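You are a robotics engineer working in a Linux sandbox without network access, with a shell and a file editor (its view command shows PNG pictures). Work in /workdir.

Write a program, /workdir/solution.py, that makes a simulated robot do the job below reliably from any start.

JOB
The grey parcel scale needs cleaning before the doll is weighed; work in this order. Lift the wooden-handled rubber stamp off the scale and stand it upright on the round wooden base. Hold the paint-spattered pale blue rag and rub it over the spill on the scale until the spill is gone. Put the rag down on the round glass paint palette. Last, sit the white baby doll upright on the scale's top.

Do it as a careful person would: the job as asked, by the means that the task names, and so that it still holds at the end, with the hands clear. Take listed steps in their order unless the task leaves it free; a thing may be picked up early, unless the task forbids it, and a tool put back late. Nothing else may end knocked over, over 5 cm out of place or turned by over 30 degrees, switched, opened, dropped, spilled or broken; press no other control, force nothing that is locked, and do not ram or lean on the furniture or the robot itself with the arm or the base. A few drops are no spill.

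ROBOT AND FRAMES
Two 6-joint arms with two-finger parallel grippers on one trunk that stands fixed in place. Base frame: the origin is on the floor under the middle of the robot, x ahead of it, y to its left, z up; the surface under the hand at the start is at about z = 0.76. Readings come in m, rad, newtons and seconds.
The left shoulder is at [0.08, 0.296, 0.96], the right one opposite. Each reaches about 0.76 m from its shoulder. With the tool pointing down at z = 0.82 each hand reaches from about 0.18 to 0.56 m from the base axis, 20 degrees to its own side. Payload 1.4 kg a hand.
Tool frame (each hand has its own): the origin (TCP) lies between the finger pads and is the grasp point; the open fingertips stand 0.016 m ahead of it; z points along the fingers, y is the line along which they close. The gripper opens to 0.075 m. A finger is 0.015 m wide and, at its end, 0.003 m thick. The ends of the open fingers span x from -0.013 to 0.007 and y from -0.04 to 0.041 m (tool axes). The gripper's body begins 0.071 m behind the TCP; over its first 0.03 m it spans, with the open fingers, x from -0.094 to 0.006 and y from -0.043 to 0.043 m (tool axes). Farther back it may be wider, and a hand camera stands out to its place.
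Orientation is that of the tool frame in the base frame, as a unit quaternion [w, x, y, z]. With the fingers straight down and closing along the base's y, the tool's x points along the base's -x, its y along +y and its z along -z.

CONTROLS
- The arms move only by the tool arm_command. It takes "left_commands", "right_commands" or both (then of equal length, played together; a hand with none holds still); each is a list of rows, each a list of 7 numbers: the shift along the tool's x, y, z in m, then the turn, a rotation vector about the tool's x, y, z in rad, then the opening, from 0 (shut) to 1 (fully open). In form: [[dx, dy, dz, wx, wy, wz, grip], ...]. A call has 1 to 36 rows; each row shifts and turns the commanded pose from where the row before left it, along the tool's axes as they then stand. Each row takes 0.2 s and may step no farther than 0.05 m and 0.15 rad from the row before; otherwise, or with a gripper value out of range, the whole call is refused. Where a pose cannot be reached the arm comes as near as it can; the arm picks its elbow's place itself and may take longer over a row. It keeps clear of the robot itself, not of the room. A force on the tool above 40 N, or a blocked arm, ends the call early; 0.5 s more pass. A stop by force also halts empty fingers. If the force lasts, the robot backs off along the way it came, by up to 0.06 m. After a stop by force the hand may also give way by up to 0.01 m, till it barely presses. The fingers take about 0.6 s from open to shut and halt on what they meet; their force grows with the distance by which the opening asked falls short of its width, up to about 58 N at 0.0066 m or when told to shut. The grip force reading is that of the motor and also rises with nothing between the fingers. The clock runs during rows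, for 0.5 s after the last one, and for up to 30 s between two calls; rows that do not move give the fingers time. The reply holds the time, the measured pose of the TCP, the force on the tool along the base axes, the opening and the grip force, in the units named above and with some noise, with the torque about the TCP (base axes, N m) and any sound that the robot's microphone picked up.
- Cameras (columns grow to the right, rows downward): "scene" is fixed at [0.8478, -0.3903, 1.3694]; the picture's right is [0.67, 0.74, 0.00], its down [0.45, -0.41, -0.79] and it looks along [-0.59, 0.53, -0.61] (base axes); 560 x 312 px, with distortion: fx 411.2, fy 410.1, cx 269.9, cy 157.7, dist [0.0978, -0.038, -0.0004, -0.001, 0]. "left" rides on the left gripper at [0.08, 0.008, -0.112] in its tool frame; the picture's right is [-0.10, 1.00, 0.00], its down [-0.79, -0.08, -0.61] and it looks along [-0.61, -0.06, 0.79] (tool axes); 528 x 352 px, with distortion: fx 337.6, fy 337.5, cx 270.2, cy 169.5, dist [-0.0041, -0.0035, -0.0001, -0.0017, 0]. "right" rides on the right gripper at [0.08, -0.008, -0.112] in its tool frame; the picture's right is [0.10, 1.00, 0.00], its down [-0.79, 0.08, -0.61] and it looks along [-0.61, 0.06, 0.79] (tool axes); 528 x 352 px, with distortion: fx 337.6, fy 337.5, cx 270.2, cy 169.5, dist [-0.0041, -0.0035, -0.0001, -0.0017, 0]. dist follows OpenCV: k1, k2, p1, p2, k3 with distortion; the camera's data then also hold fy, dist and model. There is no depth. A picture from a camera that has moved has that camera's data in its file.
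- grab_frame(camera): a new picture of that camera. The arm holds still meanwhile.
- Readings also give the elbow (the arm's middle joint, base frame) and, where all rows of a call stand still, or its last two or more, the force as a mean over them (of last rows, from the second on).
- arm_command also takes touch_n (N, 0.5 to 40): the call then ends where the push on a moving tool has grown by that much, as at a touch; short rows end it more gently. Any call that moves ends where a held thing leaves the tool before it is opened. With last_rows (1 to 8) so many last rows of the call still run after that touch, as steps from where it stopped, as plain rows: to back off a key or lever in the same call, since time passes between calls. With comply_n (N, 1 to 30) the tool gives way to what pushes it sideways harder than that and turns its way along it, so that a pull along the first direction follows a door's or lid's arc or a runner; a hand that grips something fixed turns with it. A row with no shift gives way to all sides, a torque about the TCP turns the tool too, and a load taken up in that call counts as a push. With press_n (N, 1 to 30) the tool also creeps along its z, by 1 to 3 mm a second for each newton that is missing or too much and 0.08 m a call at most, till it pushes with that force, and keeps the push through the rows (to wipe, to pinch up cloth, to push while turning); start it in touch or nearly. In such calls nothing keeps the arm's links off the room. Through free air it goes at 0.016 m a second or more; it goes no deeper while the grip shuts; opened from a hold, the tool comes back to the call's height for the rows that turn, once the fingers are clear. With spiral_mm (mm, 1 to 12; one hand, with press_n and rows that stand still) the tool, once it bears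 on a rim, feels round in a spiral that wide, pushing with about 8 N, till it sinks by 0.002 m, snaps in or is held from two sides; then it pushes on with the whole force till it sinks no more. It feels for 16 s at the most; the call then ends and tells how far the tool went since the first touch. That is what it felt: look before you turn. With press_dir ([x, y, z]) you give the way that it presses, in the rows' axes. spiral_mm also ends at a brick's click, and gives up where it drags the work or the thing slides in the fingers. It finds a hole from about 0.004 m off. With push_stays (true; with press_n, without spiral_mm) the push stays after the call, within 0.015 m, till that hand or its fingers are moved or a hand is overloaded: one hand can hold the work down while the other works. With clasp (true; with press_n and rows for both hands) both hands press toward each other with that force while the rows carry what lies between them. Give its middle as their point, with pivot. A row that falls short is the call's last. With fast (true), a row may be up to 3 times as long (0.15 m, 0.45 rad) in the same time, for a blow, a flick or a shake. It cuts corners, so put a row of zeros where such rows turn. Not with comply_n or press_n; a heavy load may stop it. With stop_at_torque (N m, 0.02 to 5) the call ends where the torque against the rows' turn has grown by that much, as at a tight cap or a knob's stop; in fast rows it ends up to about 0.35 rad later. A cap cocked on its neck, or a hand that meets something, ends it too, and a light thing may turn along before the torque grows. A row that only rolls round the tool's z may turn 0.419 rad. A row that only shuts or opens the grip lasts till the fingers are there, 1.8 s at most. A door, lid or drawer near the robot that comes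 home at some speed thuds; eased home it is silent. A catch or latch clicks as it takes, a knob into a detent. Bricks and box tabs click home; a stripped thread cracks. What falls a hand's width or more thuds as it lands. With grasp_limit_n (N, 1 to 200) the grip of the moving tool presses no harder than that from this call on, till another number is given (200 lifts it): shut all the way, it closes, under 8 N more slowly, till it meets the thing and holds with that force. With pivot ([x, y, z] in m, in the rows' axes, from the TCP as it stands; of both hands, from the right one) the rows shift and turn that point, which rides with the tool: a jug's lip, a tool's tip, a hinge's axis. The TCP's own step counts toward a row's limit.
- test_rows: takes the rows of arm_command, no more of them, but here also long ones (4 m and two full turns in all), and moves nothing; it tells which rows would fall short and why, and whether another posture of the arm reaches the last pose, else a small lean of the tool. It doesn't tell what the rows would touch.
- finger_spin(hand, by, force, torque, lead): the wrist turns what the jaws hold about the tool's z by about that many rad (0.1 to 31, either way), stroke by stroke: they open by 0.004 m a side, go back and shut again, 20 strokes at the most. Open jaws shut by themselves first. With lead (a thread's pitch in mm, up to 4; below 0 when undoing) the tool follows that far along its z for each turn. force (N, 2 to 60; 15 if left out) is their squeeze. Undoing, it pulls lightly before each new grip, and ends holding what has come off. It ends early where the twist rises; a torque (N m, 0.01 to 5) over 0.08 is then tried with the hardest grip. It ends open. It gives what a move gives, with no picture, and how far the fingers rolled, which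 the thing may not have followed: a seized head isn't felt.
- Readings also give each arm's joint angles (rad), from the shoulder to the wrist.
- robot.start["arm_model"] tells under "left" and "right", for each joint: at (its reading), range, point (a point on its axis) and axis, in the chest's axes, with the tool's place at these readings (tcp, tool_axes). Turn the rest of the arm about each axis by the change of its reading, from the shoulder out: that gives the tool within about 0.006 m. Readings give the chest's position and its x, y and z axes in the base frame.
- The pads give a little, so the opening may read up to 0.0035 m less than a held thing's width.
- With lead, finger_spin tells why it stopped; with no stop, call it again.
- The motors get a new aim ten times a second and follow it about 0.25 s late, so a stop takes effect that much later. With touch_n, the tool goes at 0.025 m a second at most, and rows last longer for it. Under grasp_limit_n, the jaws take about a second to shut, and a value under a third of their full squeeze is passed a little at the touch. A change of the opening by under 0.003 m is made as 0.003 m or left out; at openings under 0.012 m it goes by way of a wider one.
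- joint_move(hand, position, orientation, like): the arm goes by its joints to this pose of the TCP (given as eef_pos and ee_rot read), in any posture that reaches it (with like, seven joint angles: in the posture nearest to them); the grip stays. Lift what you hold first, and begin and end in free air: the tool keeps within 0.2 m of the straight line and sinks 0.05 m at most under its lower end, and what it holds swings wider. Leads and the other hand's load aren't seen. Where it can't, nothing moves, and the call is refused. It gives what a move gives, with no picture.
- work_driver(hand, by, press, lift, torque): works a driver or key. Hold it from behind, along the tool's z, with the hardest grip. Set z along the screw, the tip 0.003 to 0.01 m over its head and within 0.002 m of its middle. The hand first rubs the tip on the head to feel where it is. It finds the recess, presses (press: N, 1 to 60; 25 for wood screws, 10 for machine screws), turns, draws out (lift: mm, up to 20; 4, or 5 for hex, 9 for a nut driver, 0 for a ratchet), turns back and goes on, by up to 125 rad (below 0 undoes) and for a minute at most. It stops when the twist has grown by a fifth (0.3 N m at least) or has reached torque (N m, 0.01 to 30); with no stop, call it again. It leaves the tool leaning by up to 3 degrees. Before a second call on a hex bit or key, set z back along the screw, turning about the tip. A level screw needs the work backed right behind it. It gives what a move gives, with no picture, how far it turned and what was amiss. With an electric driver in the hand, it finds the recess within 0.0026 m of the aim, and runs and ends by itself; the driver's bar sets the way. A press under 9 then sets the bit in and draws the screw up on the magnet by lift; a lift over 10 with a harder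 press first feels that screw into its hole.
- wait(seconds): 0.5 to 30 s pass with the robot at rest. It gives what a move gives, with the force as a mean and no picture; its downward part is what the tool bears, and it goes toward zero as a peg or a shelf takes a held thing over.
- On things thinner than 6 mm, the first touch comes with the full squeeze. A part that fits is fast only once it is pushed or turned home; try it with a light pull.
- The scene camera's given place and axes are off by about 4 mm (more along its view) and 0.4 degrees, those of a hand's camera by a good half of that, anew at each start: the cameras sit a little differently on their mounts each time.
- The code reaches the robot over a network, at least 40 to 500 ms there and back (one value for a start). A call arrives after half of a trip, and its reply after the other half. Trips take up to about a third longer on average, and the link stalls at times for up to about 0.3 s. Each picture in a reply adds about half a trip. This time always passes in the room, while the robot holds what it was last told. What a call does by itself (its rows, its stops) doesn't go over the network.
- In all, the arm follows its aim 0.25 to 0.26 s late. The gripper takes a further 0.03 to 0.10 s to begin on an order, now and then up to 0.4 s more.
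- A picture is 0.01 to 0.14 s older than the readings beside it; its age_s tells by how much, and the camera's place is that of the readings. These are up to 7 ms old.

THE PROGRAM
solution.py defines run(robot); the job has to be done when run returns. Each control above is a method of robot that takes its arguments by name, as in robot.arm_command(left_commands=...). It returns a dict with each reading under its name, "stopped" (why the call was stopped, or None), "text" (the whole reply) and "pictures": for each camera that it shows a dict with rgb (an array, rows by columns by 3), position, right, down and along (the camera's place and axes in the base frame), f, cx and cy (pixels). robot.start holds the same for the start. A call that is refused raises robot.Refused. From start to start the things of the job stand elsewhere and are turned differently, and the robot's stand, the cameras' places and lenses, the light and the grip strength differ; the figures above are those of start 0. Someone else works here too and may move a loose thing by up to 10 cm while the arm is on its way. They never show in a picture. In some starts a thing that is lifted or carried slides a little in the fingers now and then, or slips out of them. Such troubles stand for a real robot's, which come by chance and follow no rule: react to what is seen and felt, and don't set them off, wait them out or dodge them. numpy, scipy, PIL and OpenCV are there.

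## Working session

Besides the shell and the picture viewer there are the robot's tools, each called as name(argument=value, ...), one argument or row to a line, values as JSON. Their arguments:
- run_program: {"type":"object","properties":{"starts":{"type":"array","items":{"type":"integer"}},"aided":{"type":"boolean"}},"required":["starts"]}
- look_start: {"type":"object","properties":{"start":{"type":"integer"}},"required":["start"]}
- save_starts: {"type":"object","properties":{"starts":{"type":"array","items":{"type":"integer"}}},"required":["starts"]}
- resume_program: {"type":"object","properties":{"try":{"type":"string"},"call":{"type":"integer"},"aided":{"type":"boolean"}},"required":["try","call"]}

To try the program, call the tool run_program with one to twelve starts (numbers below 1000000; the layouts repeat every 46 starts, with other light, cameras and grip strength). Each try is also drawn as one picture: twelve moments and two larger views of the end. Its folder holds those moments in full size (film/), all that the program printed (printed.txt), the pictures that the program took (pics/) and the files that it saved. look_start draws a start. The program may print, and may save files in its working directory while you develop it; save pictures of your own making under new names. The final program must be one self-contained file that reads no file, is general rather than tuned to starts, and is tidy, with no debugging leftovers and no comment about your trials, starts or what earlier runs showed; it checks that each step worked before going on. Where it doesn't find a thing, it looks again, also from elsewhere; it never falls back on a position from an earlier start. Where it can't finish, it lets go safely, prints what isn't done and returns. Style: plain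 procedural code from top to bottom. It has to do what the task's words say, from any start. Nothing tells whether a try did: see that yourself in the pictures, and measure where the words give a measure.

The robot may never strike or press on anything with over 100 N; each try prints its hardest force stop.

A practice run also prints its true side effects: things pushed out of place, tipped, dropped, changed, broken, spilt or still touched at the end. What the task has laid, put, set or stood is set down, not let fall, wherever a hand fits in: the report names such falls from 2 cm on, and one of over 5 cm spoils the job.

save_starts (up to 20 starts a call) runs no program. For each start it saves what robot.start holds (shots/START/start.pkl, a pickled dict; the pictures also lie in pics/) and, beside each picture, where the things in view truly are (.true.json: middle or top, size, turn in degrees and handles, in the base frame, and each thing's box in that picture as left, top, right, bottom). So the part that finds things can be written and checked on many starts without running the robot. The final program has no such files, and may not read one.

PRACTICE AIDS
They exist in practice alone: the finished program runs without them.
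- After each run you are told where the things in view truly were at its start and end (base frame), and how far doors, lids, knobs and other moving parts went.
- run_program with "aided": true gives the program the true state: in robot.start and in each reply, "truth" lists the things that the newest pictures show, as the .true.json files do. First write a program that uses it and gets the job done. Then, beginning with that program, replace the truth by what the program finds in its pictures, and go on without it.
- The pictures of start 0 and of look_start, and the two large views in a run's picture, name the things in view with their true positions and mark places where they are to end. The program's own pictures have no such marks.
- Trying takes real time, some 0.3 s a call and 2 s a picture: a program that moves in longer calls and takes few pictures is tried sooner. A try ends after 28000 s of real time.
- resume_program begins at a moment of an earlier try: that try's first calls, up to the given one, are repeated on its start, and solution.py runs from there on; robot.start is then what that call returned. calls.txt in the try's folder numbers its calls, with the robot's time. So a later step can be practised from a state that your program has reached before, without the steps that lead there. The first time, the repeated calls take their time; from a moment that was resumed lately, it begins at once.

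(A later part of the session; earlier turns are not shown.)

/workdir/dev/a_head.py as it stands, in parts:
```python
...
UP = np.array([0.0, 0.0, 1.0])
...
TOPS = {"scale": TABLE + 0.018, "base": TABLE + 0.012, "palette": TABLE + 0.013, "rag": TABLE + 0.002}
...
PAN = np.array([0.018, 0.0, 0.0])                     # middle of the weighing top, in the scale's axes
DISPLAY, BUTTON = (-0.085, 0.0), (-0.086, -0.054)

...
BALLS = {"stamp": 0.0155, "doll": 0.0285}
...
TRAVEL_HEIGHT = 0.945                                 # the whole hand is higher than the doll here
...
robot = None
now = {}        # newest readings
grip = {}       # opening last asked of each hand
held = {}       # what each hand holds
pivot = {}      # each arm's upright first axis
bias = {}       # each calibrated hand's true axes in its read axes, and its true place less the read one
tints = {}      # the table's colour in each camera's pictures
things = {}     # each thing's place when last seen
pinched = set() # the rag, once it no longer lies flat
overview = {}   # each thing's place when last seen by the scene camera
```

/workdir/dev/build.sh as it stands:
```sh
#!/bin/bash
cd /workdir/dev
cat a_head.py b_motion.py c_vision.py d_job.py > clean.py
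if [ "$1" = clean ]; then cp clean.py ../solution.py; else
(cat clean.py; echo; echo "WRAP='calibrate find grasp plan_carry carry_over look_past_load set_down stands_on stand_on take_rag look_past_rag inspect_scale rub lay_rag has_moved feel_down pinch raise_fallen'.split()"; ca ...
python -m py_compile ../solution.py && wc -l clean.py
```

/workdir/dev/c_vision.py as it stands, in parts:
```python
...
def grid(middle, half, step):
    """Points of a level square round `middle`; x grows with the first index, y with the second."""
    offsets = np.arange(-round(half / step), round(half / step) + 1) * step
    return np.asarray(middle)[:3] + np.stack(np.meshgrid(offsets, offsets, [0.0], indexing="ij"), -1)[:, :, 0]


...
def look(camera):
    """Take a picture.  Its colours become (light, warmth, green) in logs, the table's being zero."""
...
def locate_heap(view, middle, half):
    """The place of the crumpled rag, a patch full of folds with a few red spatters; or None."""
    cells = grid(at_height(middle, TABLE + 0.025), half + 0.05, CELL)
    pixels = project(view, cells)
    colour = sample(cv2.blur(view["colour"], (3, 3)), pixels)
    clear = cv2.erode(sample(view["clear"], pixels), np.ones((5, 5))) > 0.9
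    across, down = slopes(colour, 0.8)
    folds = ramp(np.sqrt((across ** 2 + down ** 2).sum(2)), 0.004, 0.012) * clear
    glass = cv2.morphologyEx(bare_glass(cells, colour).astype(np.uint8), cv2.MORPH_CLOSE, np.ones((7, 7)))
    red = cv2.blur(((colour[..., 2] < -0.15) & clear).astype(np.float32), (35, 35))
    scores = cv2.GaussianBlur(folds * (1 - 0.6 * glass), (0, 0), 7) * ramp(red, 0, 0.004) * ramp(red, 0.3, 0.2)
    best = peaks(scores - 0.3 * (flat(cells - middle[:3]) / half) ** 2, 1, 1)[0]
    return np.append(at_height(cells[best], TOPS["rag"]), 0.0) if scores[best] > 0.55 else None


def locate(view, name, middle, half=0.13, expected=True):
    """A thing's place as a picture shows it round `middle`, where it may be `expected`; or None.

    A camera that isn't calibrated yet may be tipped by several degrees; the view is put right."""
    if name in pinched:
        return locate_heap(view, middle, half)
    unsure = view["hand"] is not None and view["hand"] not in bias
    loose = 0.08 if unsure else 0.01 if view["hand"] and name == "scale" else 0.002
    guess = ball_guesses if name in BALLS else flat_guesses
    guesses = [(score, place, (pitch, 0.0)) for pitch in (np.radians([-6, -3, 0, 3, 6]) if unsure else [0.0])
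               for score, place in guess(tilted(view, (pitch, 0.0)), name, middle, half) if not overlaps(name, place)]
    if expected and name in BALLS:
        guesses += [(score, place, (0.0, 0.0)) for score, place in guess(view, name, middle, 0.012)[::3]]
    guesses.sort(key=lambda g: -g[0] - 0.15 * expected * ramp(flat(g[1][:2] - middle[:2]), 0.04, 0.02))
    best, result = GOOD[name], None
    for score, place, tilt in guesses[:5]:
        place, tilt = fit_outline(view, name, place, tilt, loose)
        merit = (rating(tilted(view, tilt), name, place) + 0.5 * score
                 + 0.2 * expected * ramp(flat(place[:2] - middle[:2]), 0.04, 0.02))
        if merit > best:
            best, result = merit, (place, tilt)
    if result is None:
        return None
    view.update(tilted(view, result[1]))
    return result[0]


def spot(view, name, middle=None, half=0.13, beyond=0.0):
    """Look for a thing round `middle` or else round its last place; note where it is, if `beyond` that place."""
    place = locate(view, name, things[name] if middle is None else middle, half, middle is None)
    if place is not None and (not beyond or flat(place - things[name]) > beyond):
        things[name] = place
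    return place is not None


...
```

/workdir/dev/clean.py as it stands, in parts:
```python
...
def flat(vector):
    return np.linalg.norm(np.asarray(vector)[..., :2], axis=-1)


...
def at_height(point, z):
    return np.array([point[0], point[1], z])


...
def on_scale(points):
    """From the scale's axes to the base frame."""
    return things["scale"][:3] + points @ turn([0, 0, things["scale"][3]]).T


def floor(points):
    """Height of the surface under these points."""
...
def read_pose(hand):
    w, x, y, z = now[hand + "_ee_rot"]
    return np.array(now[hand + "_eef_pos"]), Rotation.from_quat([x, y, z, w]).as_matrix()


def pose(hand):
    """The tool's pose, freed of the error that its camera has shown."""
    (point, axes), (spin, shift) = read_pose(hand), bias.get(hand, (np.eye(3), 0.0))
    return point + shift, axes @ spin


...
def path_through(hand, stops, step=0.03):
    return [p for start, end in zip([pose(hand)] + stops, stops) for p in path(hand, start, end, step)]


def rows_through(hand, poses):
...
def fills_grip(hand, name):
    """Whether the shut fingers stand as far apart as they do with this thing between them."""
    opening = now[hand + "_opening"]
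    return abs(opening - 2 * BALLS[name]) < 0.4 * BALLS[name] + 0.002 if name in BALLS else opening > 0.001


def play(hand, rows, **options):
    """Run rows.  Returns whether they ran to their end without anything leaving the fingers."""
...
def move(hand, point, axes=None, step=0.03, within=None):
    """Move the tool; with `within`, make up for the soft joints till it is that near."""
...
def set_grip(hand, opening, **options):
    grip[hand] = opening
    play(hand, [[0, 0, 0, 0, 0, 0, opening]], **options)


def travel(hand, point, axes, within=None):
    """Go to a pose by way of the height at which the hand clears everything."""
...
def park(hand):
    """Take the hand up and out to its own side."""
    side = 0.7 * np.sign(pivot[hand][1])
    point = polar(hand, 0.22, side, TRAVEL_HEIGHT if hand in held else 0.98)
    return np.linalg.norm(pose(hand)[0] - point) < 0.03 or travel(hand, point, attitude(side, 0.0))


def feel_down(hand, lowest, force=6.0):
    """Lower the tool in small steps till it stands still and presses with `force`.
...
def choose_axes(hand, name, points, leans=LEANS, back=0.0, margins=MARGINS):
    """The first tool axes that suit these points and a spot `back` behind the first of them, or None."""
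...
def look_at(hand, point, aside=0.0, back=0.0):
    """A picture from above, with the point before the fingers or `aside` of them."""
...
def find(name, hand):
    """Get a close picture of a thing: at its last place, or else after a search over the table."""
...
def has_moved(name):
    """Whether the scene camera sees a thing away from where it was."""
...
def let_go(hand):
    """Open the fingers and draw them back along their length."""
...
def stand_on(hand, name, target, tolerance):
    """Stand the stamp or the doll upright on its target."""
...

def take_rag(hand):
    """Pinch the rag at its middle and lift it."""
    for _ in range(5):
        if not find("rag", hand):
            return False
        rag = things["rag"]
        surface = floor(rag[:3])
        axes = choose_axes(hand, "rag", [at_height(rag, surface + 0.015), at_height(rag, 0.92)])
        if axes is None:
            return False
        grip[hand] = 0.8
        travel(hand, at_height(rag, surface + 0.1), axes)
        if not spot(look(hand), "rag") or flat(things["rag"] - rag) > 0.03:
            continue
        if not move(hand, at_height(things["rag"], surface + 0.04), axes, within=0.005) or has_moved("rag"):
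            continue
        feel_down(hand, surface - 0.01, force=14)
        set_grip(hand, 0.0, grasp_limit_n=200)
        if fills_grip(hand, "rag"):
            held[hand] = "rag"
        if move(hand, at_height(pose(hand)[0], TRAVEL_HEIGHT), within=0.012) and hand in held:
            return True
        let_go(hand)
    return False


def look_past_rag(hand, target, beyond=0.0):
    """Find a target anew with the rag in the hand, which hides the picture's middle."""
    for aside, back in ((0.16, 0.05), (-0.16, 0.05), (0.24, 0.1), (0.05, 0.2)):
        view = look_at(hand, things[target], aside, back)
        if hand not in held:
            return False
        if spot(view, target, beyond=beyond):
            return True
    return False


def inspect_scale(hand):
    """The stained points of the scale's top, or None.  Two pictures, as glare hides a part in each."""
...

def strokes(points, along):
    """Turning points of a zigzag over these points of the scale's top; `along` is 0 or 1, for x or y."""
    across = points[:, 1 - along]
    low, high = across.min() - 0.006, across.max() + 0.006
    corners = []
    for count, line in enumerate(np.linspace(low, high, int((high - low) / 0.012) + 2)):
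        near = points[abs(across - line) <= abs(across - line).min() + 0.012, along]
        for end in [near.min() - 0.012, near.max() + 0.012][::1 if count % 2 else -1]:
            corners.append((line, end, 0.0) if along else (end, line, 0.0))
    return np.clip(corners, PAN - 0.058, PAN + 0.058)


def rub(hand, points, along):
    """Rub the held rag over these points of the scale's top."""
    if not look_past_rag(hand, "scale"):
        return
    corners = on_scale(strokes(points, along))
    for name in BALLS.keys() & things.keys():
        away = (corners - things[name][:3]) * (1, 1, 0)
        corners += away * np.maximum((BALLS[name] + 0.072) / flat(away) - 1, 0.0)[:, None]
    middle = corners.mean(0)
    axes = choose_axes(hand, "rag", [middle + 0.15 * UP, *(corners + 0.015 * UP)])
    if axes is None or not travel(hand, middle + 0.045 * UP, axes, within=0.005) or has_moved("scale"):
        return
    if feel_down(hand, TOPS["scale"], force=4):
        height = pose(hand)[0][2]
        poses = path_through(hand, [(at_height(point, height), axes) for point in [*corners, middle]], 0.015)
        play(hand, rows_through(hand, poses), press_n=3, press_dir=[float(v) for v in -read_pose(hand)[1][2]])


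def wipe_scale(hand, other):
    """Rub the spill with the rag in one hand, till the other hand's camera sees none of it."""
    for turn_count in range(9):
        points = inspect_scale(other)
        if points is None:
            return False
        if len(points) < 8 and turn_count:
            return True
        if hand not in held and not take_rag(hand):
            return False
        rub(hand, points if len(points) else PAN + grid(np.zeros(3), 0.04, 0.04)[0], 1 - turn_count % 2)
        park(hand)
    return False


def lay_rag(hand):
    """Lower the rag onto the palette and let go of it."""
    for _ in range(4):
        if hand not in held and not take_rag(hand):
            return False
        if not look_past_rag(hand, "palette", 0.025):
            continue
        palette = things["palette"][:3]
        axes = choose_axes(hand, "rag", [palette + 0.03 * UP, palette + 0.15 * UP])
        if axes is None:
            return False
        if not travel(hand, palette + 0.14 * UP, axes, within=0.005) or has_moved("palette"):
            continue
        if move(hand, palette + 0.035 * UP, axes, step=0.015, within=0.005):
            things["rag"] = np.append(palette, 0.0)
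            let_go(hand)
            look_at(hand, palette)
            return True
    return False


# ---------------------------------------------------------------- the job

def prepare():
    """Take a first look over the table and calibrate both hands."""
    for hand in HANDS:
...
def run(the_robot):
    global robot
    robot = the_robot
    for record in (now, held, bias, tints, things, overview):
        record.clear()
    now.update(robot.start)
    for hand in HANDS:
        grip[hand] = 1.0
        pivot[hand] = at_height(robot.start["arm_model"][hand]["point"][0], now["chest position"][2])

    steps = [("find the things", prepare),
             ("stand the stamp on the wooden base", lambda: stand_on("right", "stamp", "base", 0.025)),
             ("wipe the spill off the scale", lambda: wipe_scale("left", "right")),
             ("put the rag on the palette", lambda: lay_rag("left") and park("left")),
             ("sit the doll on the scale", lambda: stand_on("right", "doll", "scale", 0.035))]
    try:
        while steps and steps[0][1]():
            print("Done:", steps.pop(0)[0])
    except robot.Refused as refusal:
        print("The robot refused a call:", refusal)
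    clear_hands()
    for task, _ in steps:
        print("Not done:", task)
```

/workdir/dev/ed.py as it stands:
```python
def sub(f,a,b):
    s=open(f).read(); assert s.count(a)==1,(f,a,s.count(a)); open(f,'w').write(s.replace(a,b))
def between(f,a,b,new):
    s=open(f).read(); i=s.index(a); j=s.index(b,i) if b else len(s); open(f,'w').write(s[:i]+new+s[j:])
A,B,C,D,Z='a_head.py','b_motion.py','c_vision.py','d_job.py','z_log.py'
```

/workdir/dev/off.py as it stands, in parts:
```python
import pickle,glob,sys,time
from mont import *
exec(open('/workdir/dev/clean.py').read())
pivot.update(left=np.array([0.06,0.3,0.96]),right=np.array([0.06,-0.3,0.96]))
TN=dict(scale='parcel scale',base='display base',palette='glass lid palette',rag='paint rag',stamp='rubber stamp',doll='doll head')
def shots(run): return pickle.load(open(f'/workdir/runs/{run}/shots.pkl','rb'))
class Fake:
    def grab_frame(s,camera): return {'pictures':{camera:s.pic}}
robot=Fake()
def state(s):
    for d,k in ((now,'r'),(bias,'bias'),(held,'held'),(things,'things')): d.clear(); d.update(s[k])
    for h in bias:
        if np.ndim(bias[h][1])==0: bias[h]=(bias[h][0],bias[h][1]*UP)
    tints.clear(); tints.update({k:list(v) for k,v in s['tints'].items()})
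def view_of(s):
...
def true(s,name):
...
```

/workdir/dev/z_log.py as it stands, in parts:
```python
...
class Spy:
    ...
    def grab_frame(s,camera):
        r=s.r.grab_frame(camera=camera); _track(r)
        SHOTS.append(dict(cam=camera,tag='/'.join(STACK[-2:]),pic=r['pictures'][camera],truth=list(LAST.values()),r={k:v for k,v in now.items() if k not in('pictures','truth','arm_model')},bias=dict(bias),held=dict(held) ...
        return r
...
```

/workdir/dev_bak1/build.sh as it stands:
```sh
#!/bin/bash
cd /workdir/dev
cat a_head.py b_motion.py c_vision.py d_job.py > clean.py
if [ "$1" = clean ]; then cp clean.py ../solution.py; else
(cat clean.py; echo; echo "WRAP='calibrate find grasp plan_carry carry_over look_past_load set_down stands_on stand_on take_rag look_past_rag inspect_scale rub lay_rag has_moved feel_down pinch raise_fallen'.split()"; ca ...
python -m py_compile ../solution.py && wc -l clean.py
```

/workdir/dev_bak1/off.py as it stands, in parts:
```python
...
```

```bash
cd /workdir/dev && python - <<'EOF'
from ed import *
between(D,'def strokes(','def rub(','''def strokes(points, along, margin):
    """Turning points of a zigzag over these points of the scale's top; `along` is 0 or 1, for x or y."""
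    points = np.clip(points, PAN - RUB_HALF, PAN + RUB_HALF)
    across = points[:, 1 - along]
    low, high = np.clip([across.min() - margin, across.max() + margin], *(PAN[1 - along] + (-RUB_HALF, RUB_HALF)))
    corners = []
    for count, line in enumerate(np.linspace(low, high, int((high - low) / 0.012) + 2)):
        near = points[abs(across - line) <= abs(across - line).min() + 0.012, along]
        half = max(np.ptp(near) / 2 + 0.012, 0.04) * (-1) ** count
        for end in (near.min() + near.max()) / 2 + np.array([half, -half]):
            corners.append((line, end, 0.0) if along else (end, line, 0.0))
    return np.clip(corners, PAN - RUB_HALF, PAN + RUB_HALF)


''')
sub(D,'''def rub(hand, points, along):
    """Rub the held rag over these points of the scale's top."""''','''def rub(hand, zigzag):
    """Rub the held rag over the scale's top, from one of these points to the next."""''')
sub(D,"corners = on_scale(strokes(points, along))","corners = on_scale(zigzag)")
sub(D,'''        rub(hand, points if len(points) else PAN + grid(np.zeros(3), 0.04, 0.04)[0], 1 - turn_count % 2)
''','''        points = points if len(points) else grid(PAN, 0.04, 0.04).reshape(-1, 3)
        rub(hand, strokes(points, 1 - turn_count % 2, 0.02 if turn_count else 0.006))
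''')
sub(A,'''DISPLAY, BUTTON =''','''RUB_HALF = 0.058                                      # the fingers stay this near to that middle
DISPLAY, BUTTON =''')
sub(C,"if scores[best] > 0.55 else None","if scores[best] > 0.78 else None")
EOF
cat /workdir/runs/012_start470/log.txt | tail -70 | cut -c1-200
```

```text
 312.0  < has_moved False 
 312.0  > feel_down left 0.778
 319.4  < feel_down True tcp [0.311, 0.035, 0.806] op 0.0027 58.5 Fz 4.7
 322.4 < rub None tcp [0.313, 0.034, 0.805] op 0.0027 59.0 Fz 6.0
 328.9 > inspect_scale right
 328.9  > find scale right
 332.7   spot scale #43 right [0.288, 0.072, 0.779, 0.009] r [0.82] other 0.18 shift [-6 -6 -1] err [ 8  2 10] 0.5s
 332.7  < find view 
 335.1  spot scale #44 right [0.29, 0.07, 0.781, 0.007] r [0.78] other 0.08 shift [ 2 -2  2] err [10  0 12] 0.5s
 339.5 < inspect_scale <(56, 3)> tcp [0.23, -0.445, 0.978] op 0.0749 0.0 Fz 1.1
 339.5 > rub left <(56, 3)> 0
 339.5  > look_past_rag left scale
 342.3   spot scale #45 left [0.294, 0.078, 0.78, 0.016] r [0.81] other 0.39 shift [ 4  8 -1] err [14  8 11] 0.6s
 342.3  < look_past_rag True tcp [0.253, 0.24, 0.971] op 0.0027 59.0 Fz -3.4
 348.3  > has_moved scale
 348.3   spot scale #46 scene [0.287, 0.073, 0.778, 0.012] r [0.52] other 0.17 shift [-7 -5 -2] err [7 3 9] 0.5s
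 348.3  < has_moved False 
 348.3  > feel_down left 0.778
 355.0  < feel_down True tcp [0.31, 0.031, 0.806] op 0.0027 59.0 Fz 5.3
 358.7 < rub None tcp [0.311, 0.03, 0.805] op 0.0027 59.0 Fz 6.0
 365.2 > inspect_scale right
 365.2  > find scale right
 369.0   spot scale #47 right [0.287, 0.073, 0.779, 0.01] r [0.84] other 0.14 shift [-7 -5 -2] err [ 7  3 10] 0.5s
 369.0  < find view 
 371.4  spot scale #48 right [0.289, 0.07, 0.78, 0.007] r [0.8] other 0.11 shift [ 2 -3  2] err [ 9  0 11] 0.5s
 375.9 < inspect_scale <(55, 3)> tcp [0.233, -0.444, 0.981] op 0.0749 0.0 Fz 1.6
 375.9 > rub left <(55, 3)> 1
 375.9  > look_past_rag left scale
 378.4   spot scale #49 left [0.294, 0.078, 0.78, 0.015] r [0.79] other 0.37 shift [5 8 0] err [14  8 11] 0.5s
 378.4  < look_past_rag True tcp [0.252, 0.238, 0.972] op 0.0027 58.9 Fz -3.4
 384.2  > has_moved scale
 384.2   spot scale #50 scene [0.286, 0.073, 0.778, 0.012] r [0.52] other 0.15 shift [-8 -5 -2] err [6 3 9] 0.5s
 384.2  < has_moved False 
 384.2  > feel_down left 0.778
 391.7  < feel_down True tcp [0.31, 0.034, 0.805] op 0.0027 59.0 Fz 5.7
 394.7 < rub None tcp [0.313, 0.034, 0.805] op 0.0027 59.3 Fz 7.3
 401.1 > inspect_scale right
 401.1  > find scale right
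 404.9   spot scale #51 right [0.288, 0.072, 0.779, 0.008] r [0.83] other 0.16 shift [-6 -6 -1] err [ 8  2 10] 0.5s
 404.9  < find view 
 407.3  spot scale #52 right [0.289, 0.071, 0.78, 0.009] r [0.78] other 0.08 shift [ 1 -2  2] err [ 9  1 11] 0.5s
 411.7 < inspect_scale <(56, 3)> tcp [0.225, -0.446, 0.98] op 0.0749 0.1 Fz -1.6
 411.7 > rub left <(56, 3)> 0
 411.7  > look_past_rag left scale
 414.3   spot scale #53 left [0.294, 0.079, 0.78, 0.015] r [0.8] other 0.42 shift [5 8 0] err [14  9 11] 0.5s
 414.3  < look_past_rag True tcp [0.253, 0.242, 0.972] op 0.0025 58.9 Fz -3.1
 420.0  > has_moved scale
 420.0   spot scale #54 scene [0.287, 0.073, 0.778, 0.012] r [0.55] other 0.16 shift [-8 -6 -3] err [7 3 9] 0.4s
 420.0  < has_moved False 
 420.0  > feel_down left 0.778
 427.5  < feel_down True tcp [0.311, 0.031, 0.805] op 0.0027 59.2 Fz 5.1
 431.2 < rub None tcp [0.316, 0.031, 0.805] op 0.0027 58.6 Fz 6.1
 437.7 > inspect_scale right
 437.7  > find scale right
 441.6   spot scale #55 right [0.288, 0.072, 0.779, 0.009] r [0.82] other 0.16 shift [-6 -7 -2] err [ 8  2 10] 0.5s
 441.6  < find view 
 444.1  spot scale #56 right [0.29, 0.07, 0.781, 0.006] r [0.8] other 0.11 shift [ 1 -2  2] err [10  0 12] 0.5s
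 448.4 < inspect_scale <(51, 3)> tcp [0.222, -0.447, 0.978] op 0.0749 0.1 Fz 0.2
 448.4 > rub left <(51, 3)> 1
 448.4  > look_past_rag left scale
 451.0   spot scale #57 left [0.294, 0.078, 0.78, 0.016] r [0.8] other 0.43 shift [ 5  8 -1] err [14  8 11] 0.4s
 451.0  < look_past_rag True tcp [0.253, 0.239, 0.973] op 0.0025 59.2 Fz -1.9
 456.7  > has_moved scale
 456.7   spot scale #58 scene [0.287, 0.073, 0.778, 0.013] r [0.52] other 0.17 shift [-8 -5 -2] err [7 3 9] 0.4s
 456.7  < has_moved False 
 456.7  > feel_down left 0.778
 463.2  < feel_down True tcp [0.312, 0.032, 0.805] op 0.0025 58.9 Fz 5.5
 466.4 < rub None tcp [0.313, 0.033, 0.805] op 0.0025 59.0 Fz 6.6
 475.1 MOVED paint rag [0.229 0.418 0.799] -> [0.228 0.416 0.786] None None
 480.3 END
```

```bash
cd /workdir/dev && ./build.sh && python t_heap.py 2>&1 | tail -50
```

```text
1050 clean.py
010_start1 26 lay_rag [6, 19, 15, 24, 15, 6] [0.95 0.96]
010_start14 33 lay_rag [4, 19, 17, 30, 24, 7] [0.97 0.99]
011_start460008 25 lay_rag [15, 24, 23, 30, 23, 24] [0.88 0.9 ]
011_start46006 25 lay_rag [3, 4, 23, 28, 11, 14] [0.93 0.94]
011_start470 27 lay_rag [4, 18, 20, 21, 7, 18] [0.95 0.97]
011_start920009 34 lay_rag [12, 25, 5, 18, 16, 18] [0.93 0.95]
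011_start92007 36 lay_rag [24, 31, 20, 42, 18, 30] [0.88 0.93]
011_start931 26 lay_rag [4, 19, 6, 17, 24, 16] [0.91 0.93]
012_start46006 19 heap [6, 15, 22, 21, 25, 35] [0.97 0.98]
012_start46006 22 heapnear [21, 19, 14, 19, 24, 32] [0.94 0.95]
012_start46006 35 heap [4, 24, 15, 21, 9, 13] [0.97 0.98]
012_start46006 38 heapnear [18, 22, 16, 12, 13, 22] [0.94 0.95]
012_start46006 41 lay_rag [21, 33, 26, 23, 29, 30] [0.92 0.93]
012_start4604 20 heap [10, 34, 43, 49, 19, 22] [0.95 0.96]
012_start4604 23 heapnear [19, 20, 14, 18, 31, 24] [0.91 0.94]
012_start4604 28 heap [0, 16, 32, 36, 10, 34] [0.98 0.98]
012_start4604 31 heapnear [16, 15, 10, 15, 20, 26] [0.95 0.96]
012_start4604 34 lay_rag [18, 7, 25, 33, 29, 2] [0.89 0.91]
012_start462 29 heap [22, 18, 11, 20, 25, 30] [0.93 0.95]
012_start462 32 heapnear [39, 33, 32, 38, 42, 42] [0.87 0.89]
012_start462 37 heap [12, 19, 21, 28, 5, 29] [0.92 0.94]
012_start462 40 heapnear [18, 20, 14, 13, 18, 27] [0.91 0.92]
012_start462 43 lay_rag [15, 22, 22, 28, 20, 19] [0.86 0.88]
012_start470 21 heap [27, 46, 43, 39, 23, 53] [0.94 0.98]
012_start470 24 heapnear [21, 27, 24, 18, None, 60] [0.75 0.84]
012_start9205 19 heap [19, 45, 50, 39, 30, 30] [0.94 0.97]
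012_start9205 22 heapnear [19, 22, 11, 18, 25, 25] [0.91 0.93]
012_start9205 27 heap [12, 19, 24, 30, 23, 2] [0.97 0.99]
012_start9205 30 heapnear [15, 19, 18, 12, 12, 15] [0.91 0.92]
012_start9205 33 lay_rag [13, 15, 17, 22, 15, 11] [0.92 0.93]
012_start923 21 heap [24, 49, 49, 33, 36, 47] [0.96 0.98]
012_start923 24 heapnear [20, 20, 14, 13, 33, 49] [0.88 0.9 ]
012_start923 33 heap [6, 24, 6, 24, 24, 15] [0.96 0.97]
012_start923 36 heapnear [18, 21, 15, 12, 16, 19] [0.92 0.93]
012_start923 39 lay_rag [18, 42, 17, 30, 27, 22] [0.88 0.9 ]
[(0.77, None), (0.76, None), (0.74, None), (0.73, None), (0.73, None), (0.69, None), (0.67, None), (0.67, None), (0.66, None), (0.66, None), (0.62, None), (0.61, None)]
```

```bash
cd /workdir/dev && python - <<'EOF'
from ed import *
sub(C,'''    if name in pinched:
        return locate_heap(view, middle, half)
''','''    heap = locate_heap(view, middle, half) if name in crumpled else None
    if heap is not None:
        return heap
''')
sub(A,'''now = {}        # newest readings
grip = {}       # opening last asked of each hand
held = {}       # what each hand holds
pivot = {}      # each arm's upright first axis
bias = {}       # each calibrated hand's true axes in its read axes, and its true place less the read one
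tints = {}      # the table's colour in each camera's pictures
things = {}     # each thing's place when last seen
pinched = set() # the rag, once it no longer lies flat
overview = {}   # each thing's place when last seen by the scene camera
''','''now = {}            # newest readings
grip = {}           # opening last asked of each hand
held = {}           # what each hand holds
pivot = {}          # each arm's upright first axis
bias = {}           # each calibrated hand's true axes in its read axes, and its true place less the read one
tints = {}          # the table's colour in each camera's pictures
things = {}         # each thing's place when last seen
overview = {}       # each thing's place when last seen by the scene camera
crumpled = set()    # the rag, once it has been pinched
''')
between(D,'def take_rag(','def look_past_rag(','''def take_rag(hand):
    """Pinch the rag at its middle and lift it."""
    for _ in range(5):
        if not find("rag", hand):
            return False
        rag, lies_flat = things["rag"], "rag" not in crumpled
        surface = floor(rag[:3])
        axes = choose_axes(hand, "rag", [at_height(rag, surface + 0.015), at_height(rag, 0.92)])
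        if axes is None:
            return False
        grip[hand] = 0.8
        travel(hand, at_height(rag, surface + 0.1), axes)
        if lies_flat and not (spot(look(hand), "rag") and flat(things["rag"] - rag) < 0.03):
            continue
        above = at_height(things["rag"], surface + (0.04 if lies_flat else 0.055))
        if not move(hand, above, axes, within=0.005) or (lies_flat and has_moved("rag")):
            continue
        feel_down(hand, surface - 0.01, force=14 if lies_flat else 10)
        set_grip(hand, 0.0, grasp_limit_n=200)
        crumpled.add("rag")
        if fills_grip(hand, "rag"):
            held[hand] = "rag"
        if move(hand, at_height(pose(hand)[0], TRAVEL_HEIGHT), within=0.012) and hand in held:
            return True
        let_go(hand)
    return False


''')
between(D,'def wipe_scale(','# ---------------------------------------------------------------- the job','''def wipe_scale(hand, other):
    """Rub the spill with the rag in one hand, till the other hand's camera sees none of it."""
    rubs = 0
    for _ in range(12):
        if hand not in held and not take_rag(hand):
            return False
        if not park(hand):
            continue
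        points = inspect_scale(other)
        if points is None:
            return False
        if rubs and len(points) < (8 if rubs < 5 else 80):
            return True
        points = points if len(points) else grid(PAN, 0.04, 0.04).reshape(-1, 3)
        rubs += rub(hand, strokes(points, 1 - rubs % 2, 0.02 if rubs else 0.006))
    return False


def lies_on_palette(hand):
    """Whether the hand's camera sees the rag on the palette's middle."""
    view = look_at(hand, things["palette"])
    spot(view, "palette", beyond=0.03)
    return spot(view, "rag") and flat(things["rag"] - things["palette"]) < 0.045


def lay_rag(hand):
    """Lower the rag onto the palette and let go of it."""
    for _ in range(5):
        if hand not in held and not take_rag(hand):
            return False
        if not look_past_rag(hand, "palette", 0.025):
            continue
        palette = things["palette"][:3]
        axes = choose_axes(hand, "rag", [palette + 0.03 * UP, palette + 0.15 * UP])
        if axes is None:
            return False
        if not travel(hand, palette + 0.14 * UP, axes, within=0.005) or has_moved("palette"):
            continue
        if move(hand, palette + 0.035 * UP, axes, step=0.015, within=0.005):
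            things["rag"] = np.append(palette, 0.0)
            let_go(hand)
            if lies_on_palette(hand):
                return True
    return False


''')
between(D,'def rub(','def wipe_scale(','''def rub(hand, zigzag):
    """Rub the held rag over the scale's top, from one of these points to the next.  Returns whether it did."""
    if not look_past_rag(hand, "scale"):
        return False
    corners = on_scale(zigzag)
    for name in BALLS.keys() & things.keys():
        away = (corners - things[name][:3]) * (1, 1, 0)
        corners += away * np.maximum((BALLS[name] + 0.072) / flat(away) - 1, 0.0)[:, None]
    middle = corners.mean(0)
    axes = choose_axes(hand, "rag", [middle + 0.15 * UP, *(corners + 0.015 * UP)])
    if axes is None or not travel(hand, middle + 0.045 * UP, axes, within=0.005) or has_moved("scale"):
        return False
    if not feel_down(hand, TOPS["scale"], force=4):
        return False
    height = pose(hand)[0][2]
    poses = path_through(hand, [(at_height(point, height), axes) for point in [*corners, middle]], 0.015)
    return play(hand, rows_through(hand, poses), press_n=3, press_dir=[float(v) for v in -read_pose(hand)[1][2]])


''')
sub(D,"for record in (now, held, bias, tints, things, overview):","for record in (now, held, bias, tints, things, overview, crumpled):")
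sub(D,'''lambda: stand_on("right", "stamp", "base", 0.025)),''','''lambda: stand_on("right", "stamp", "base", 0.025) and park("right")),''')
sub('build.sh',"lay_rag has_moved","lay_rag lies_on_palette has_moved")
sub(Z,"things=dict(things),","things=dict(things),crumpled=set(crumpled),")
sub('off.py',"    tints.clear();","    crumpled.clear(); crumpled.update(s.get('crumpled',()))\n    tints.clear();")
EOF
./build.sh
```

```text
1063 clean.py
```

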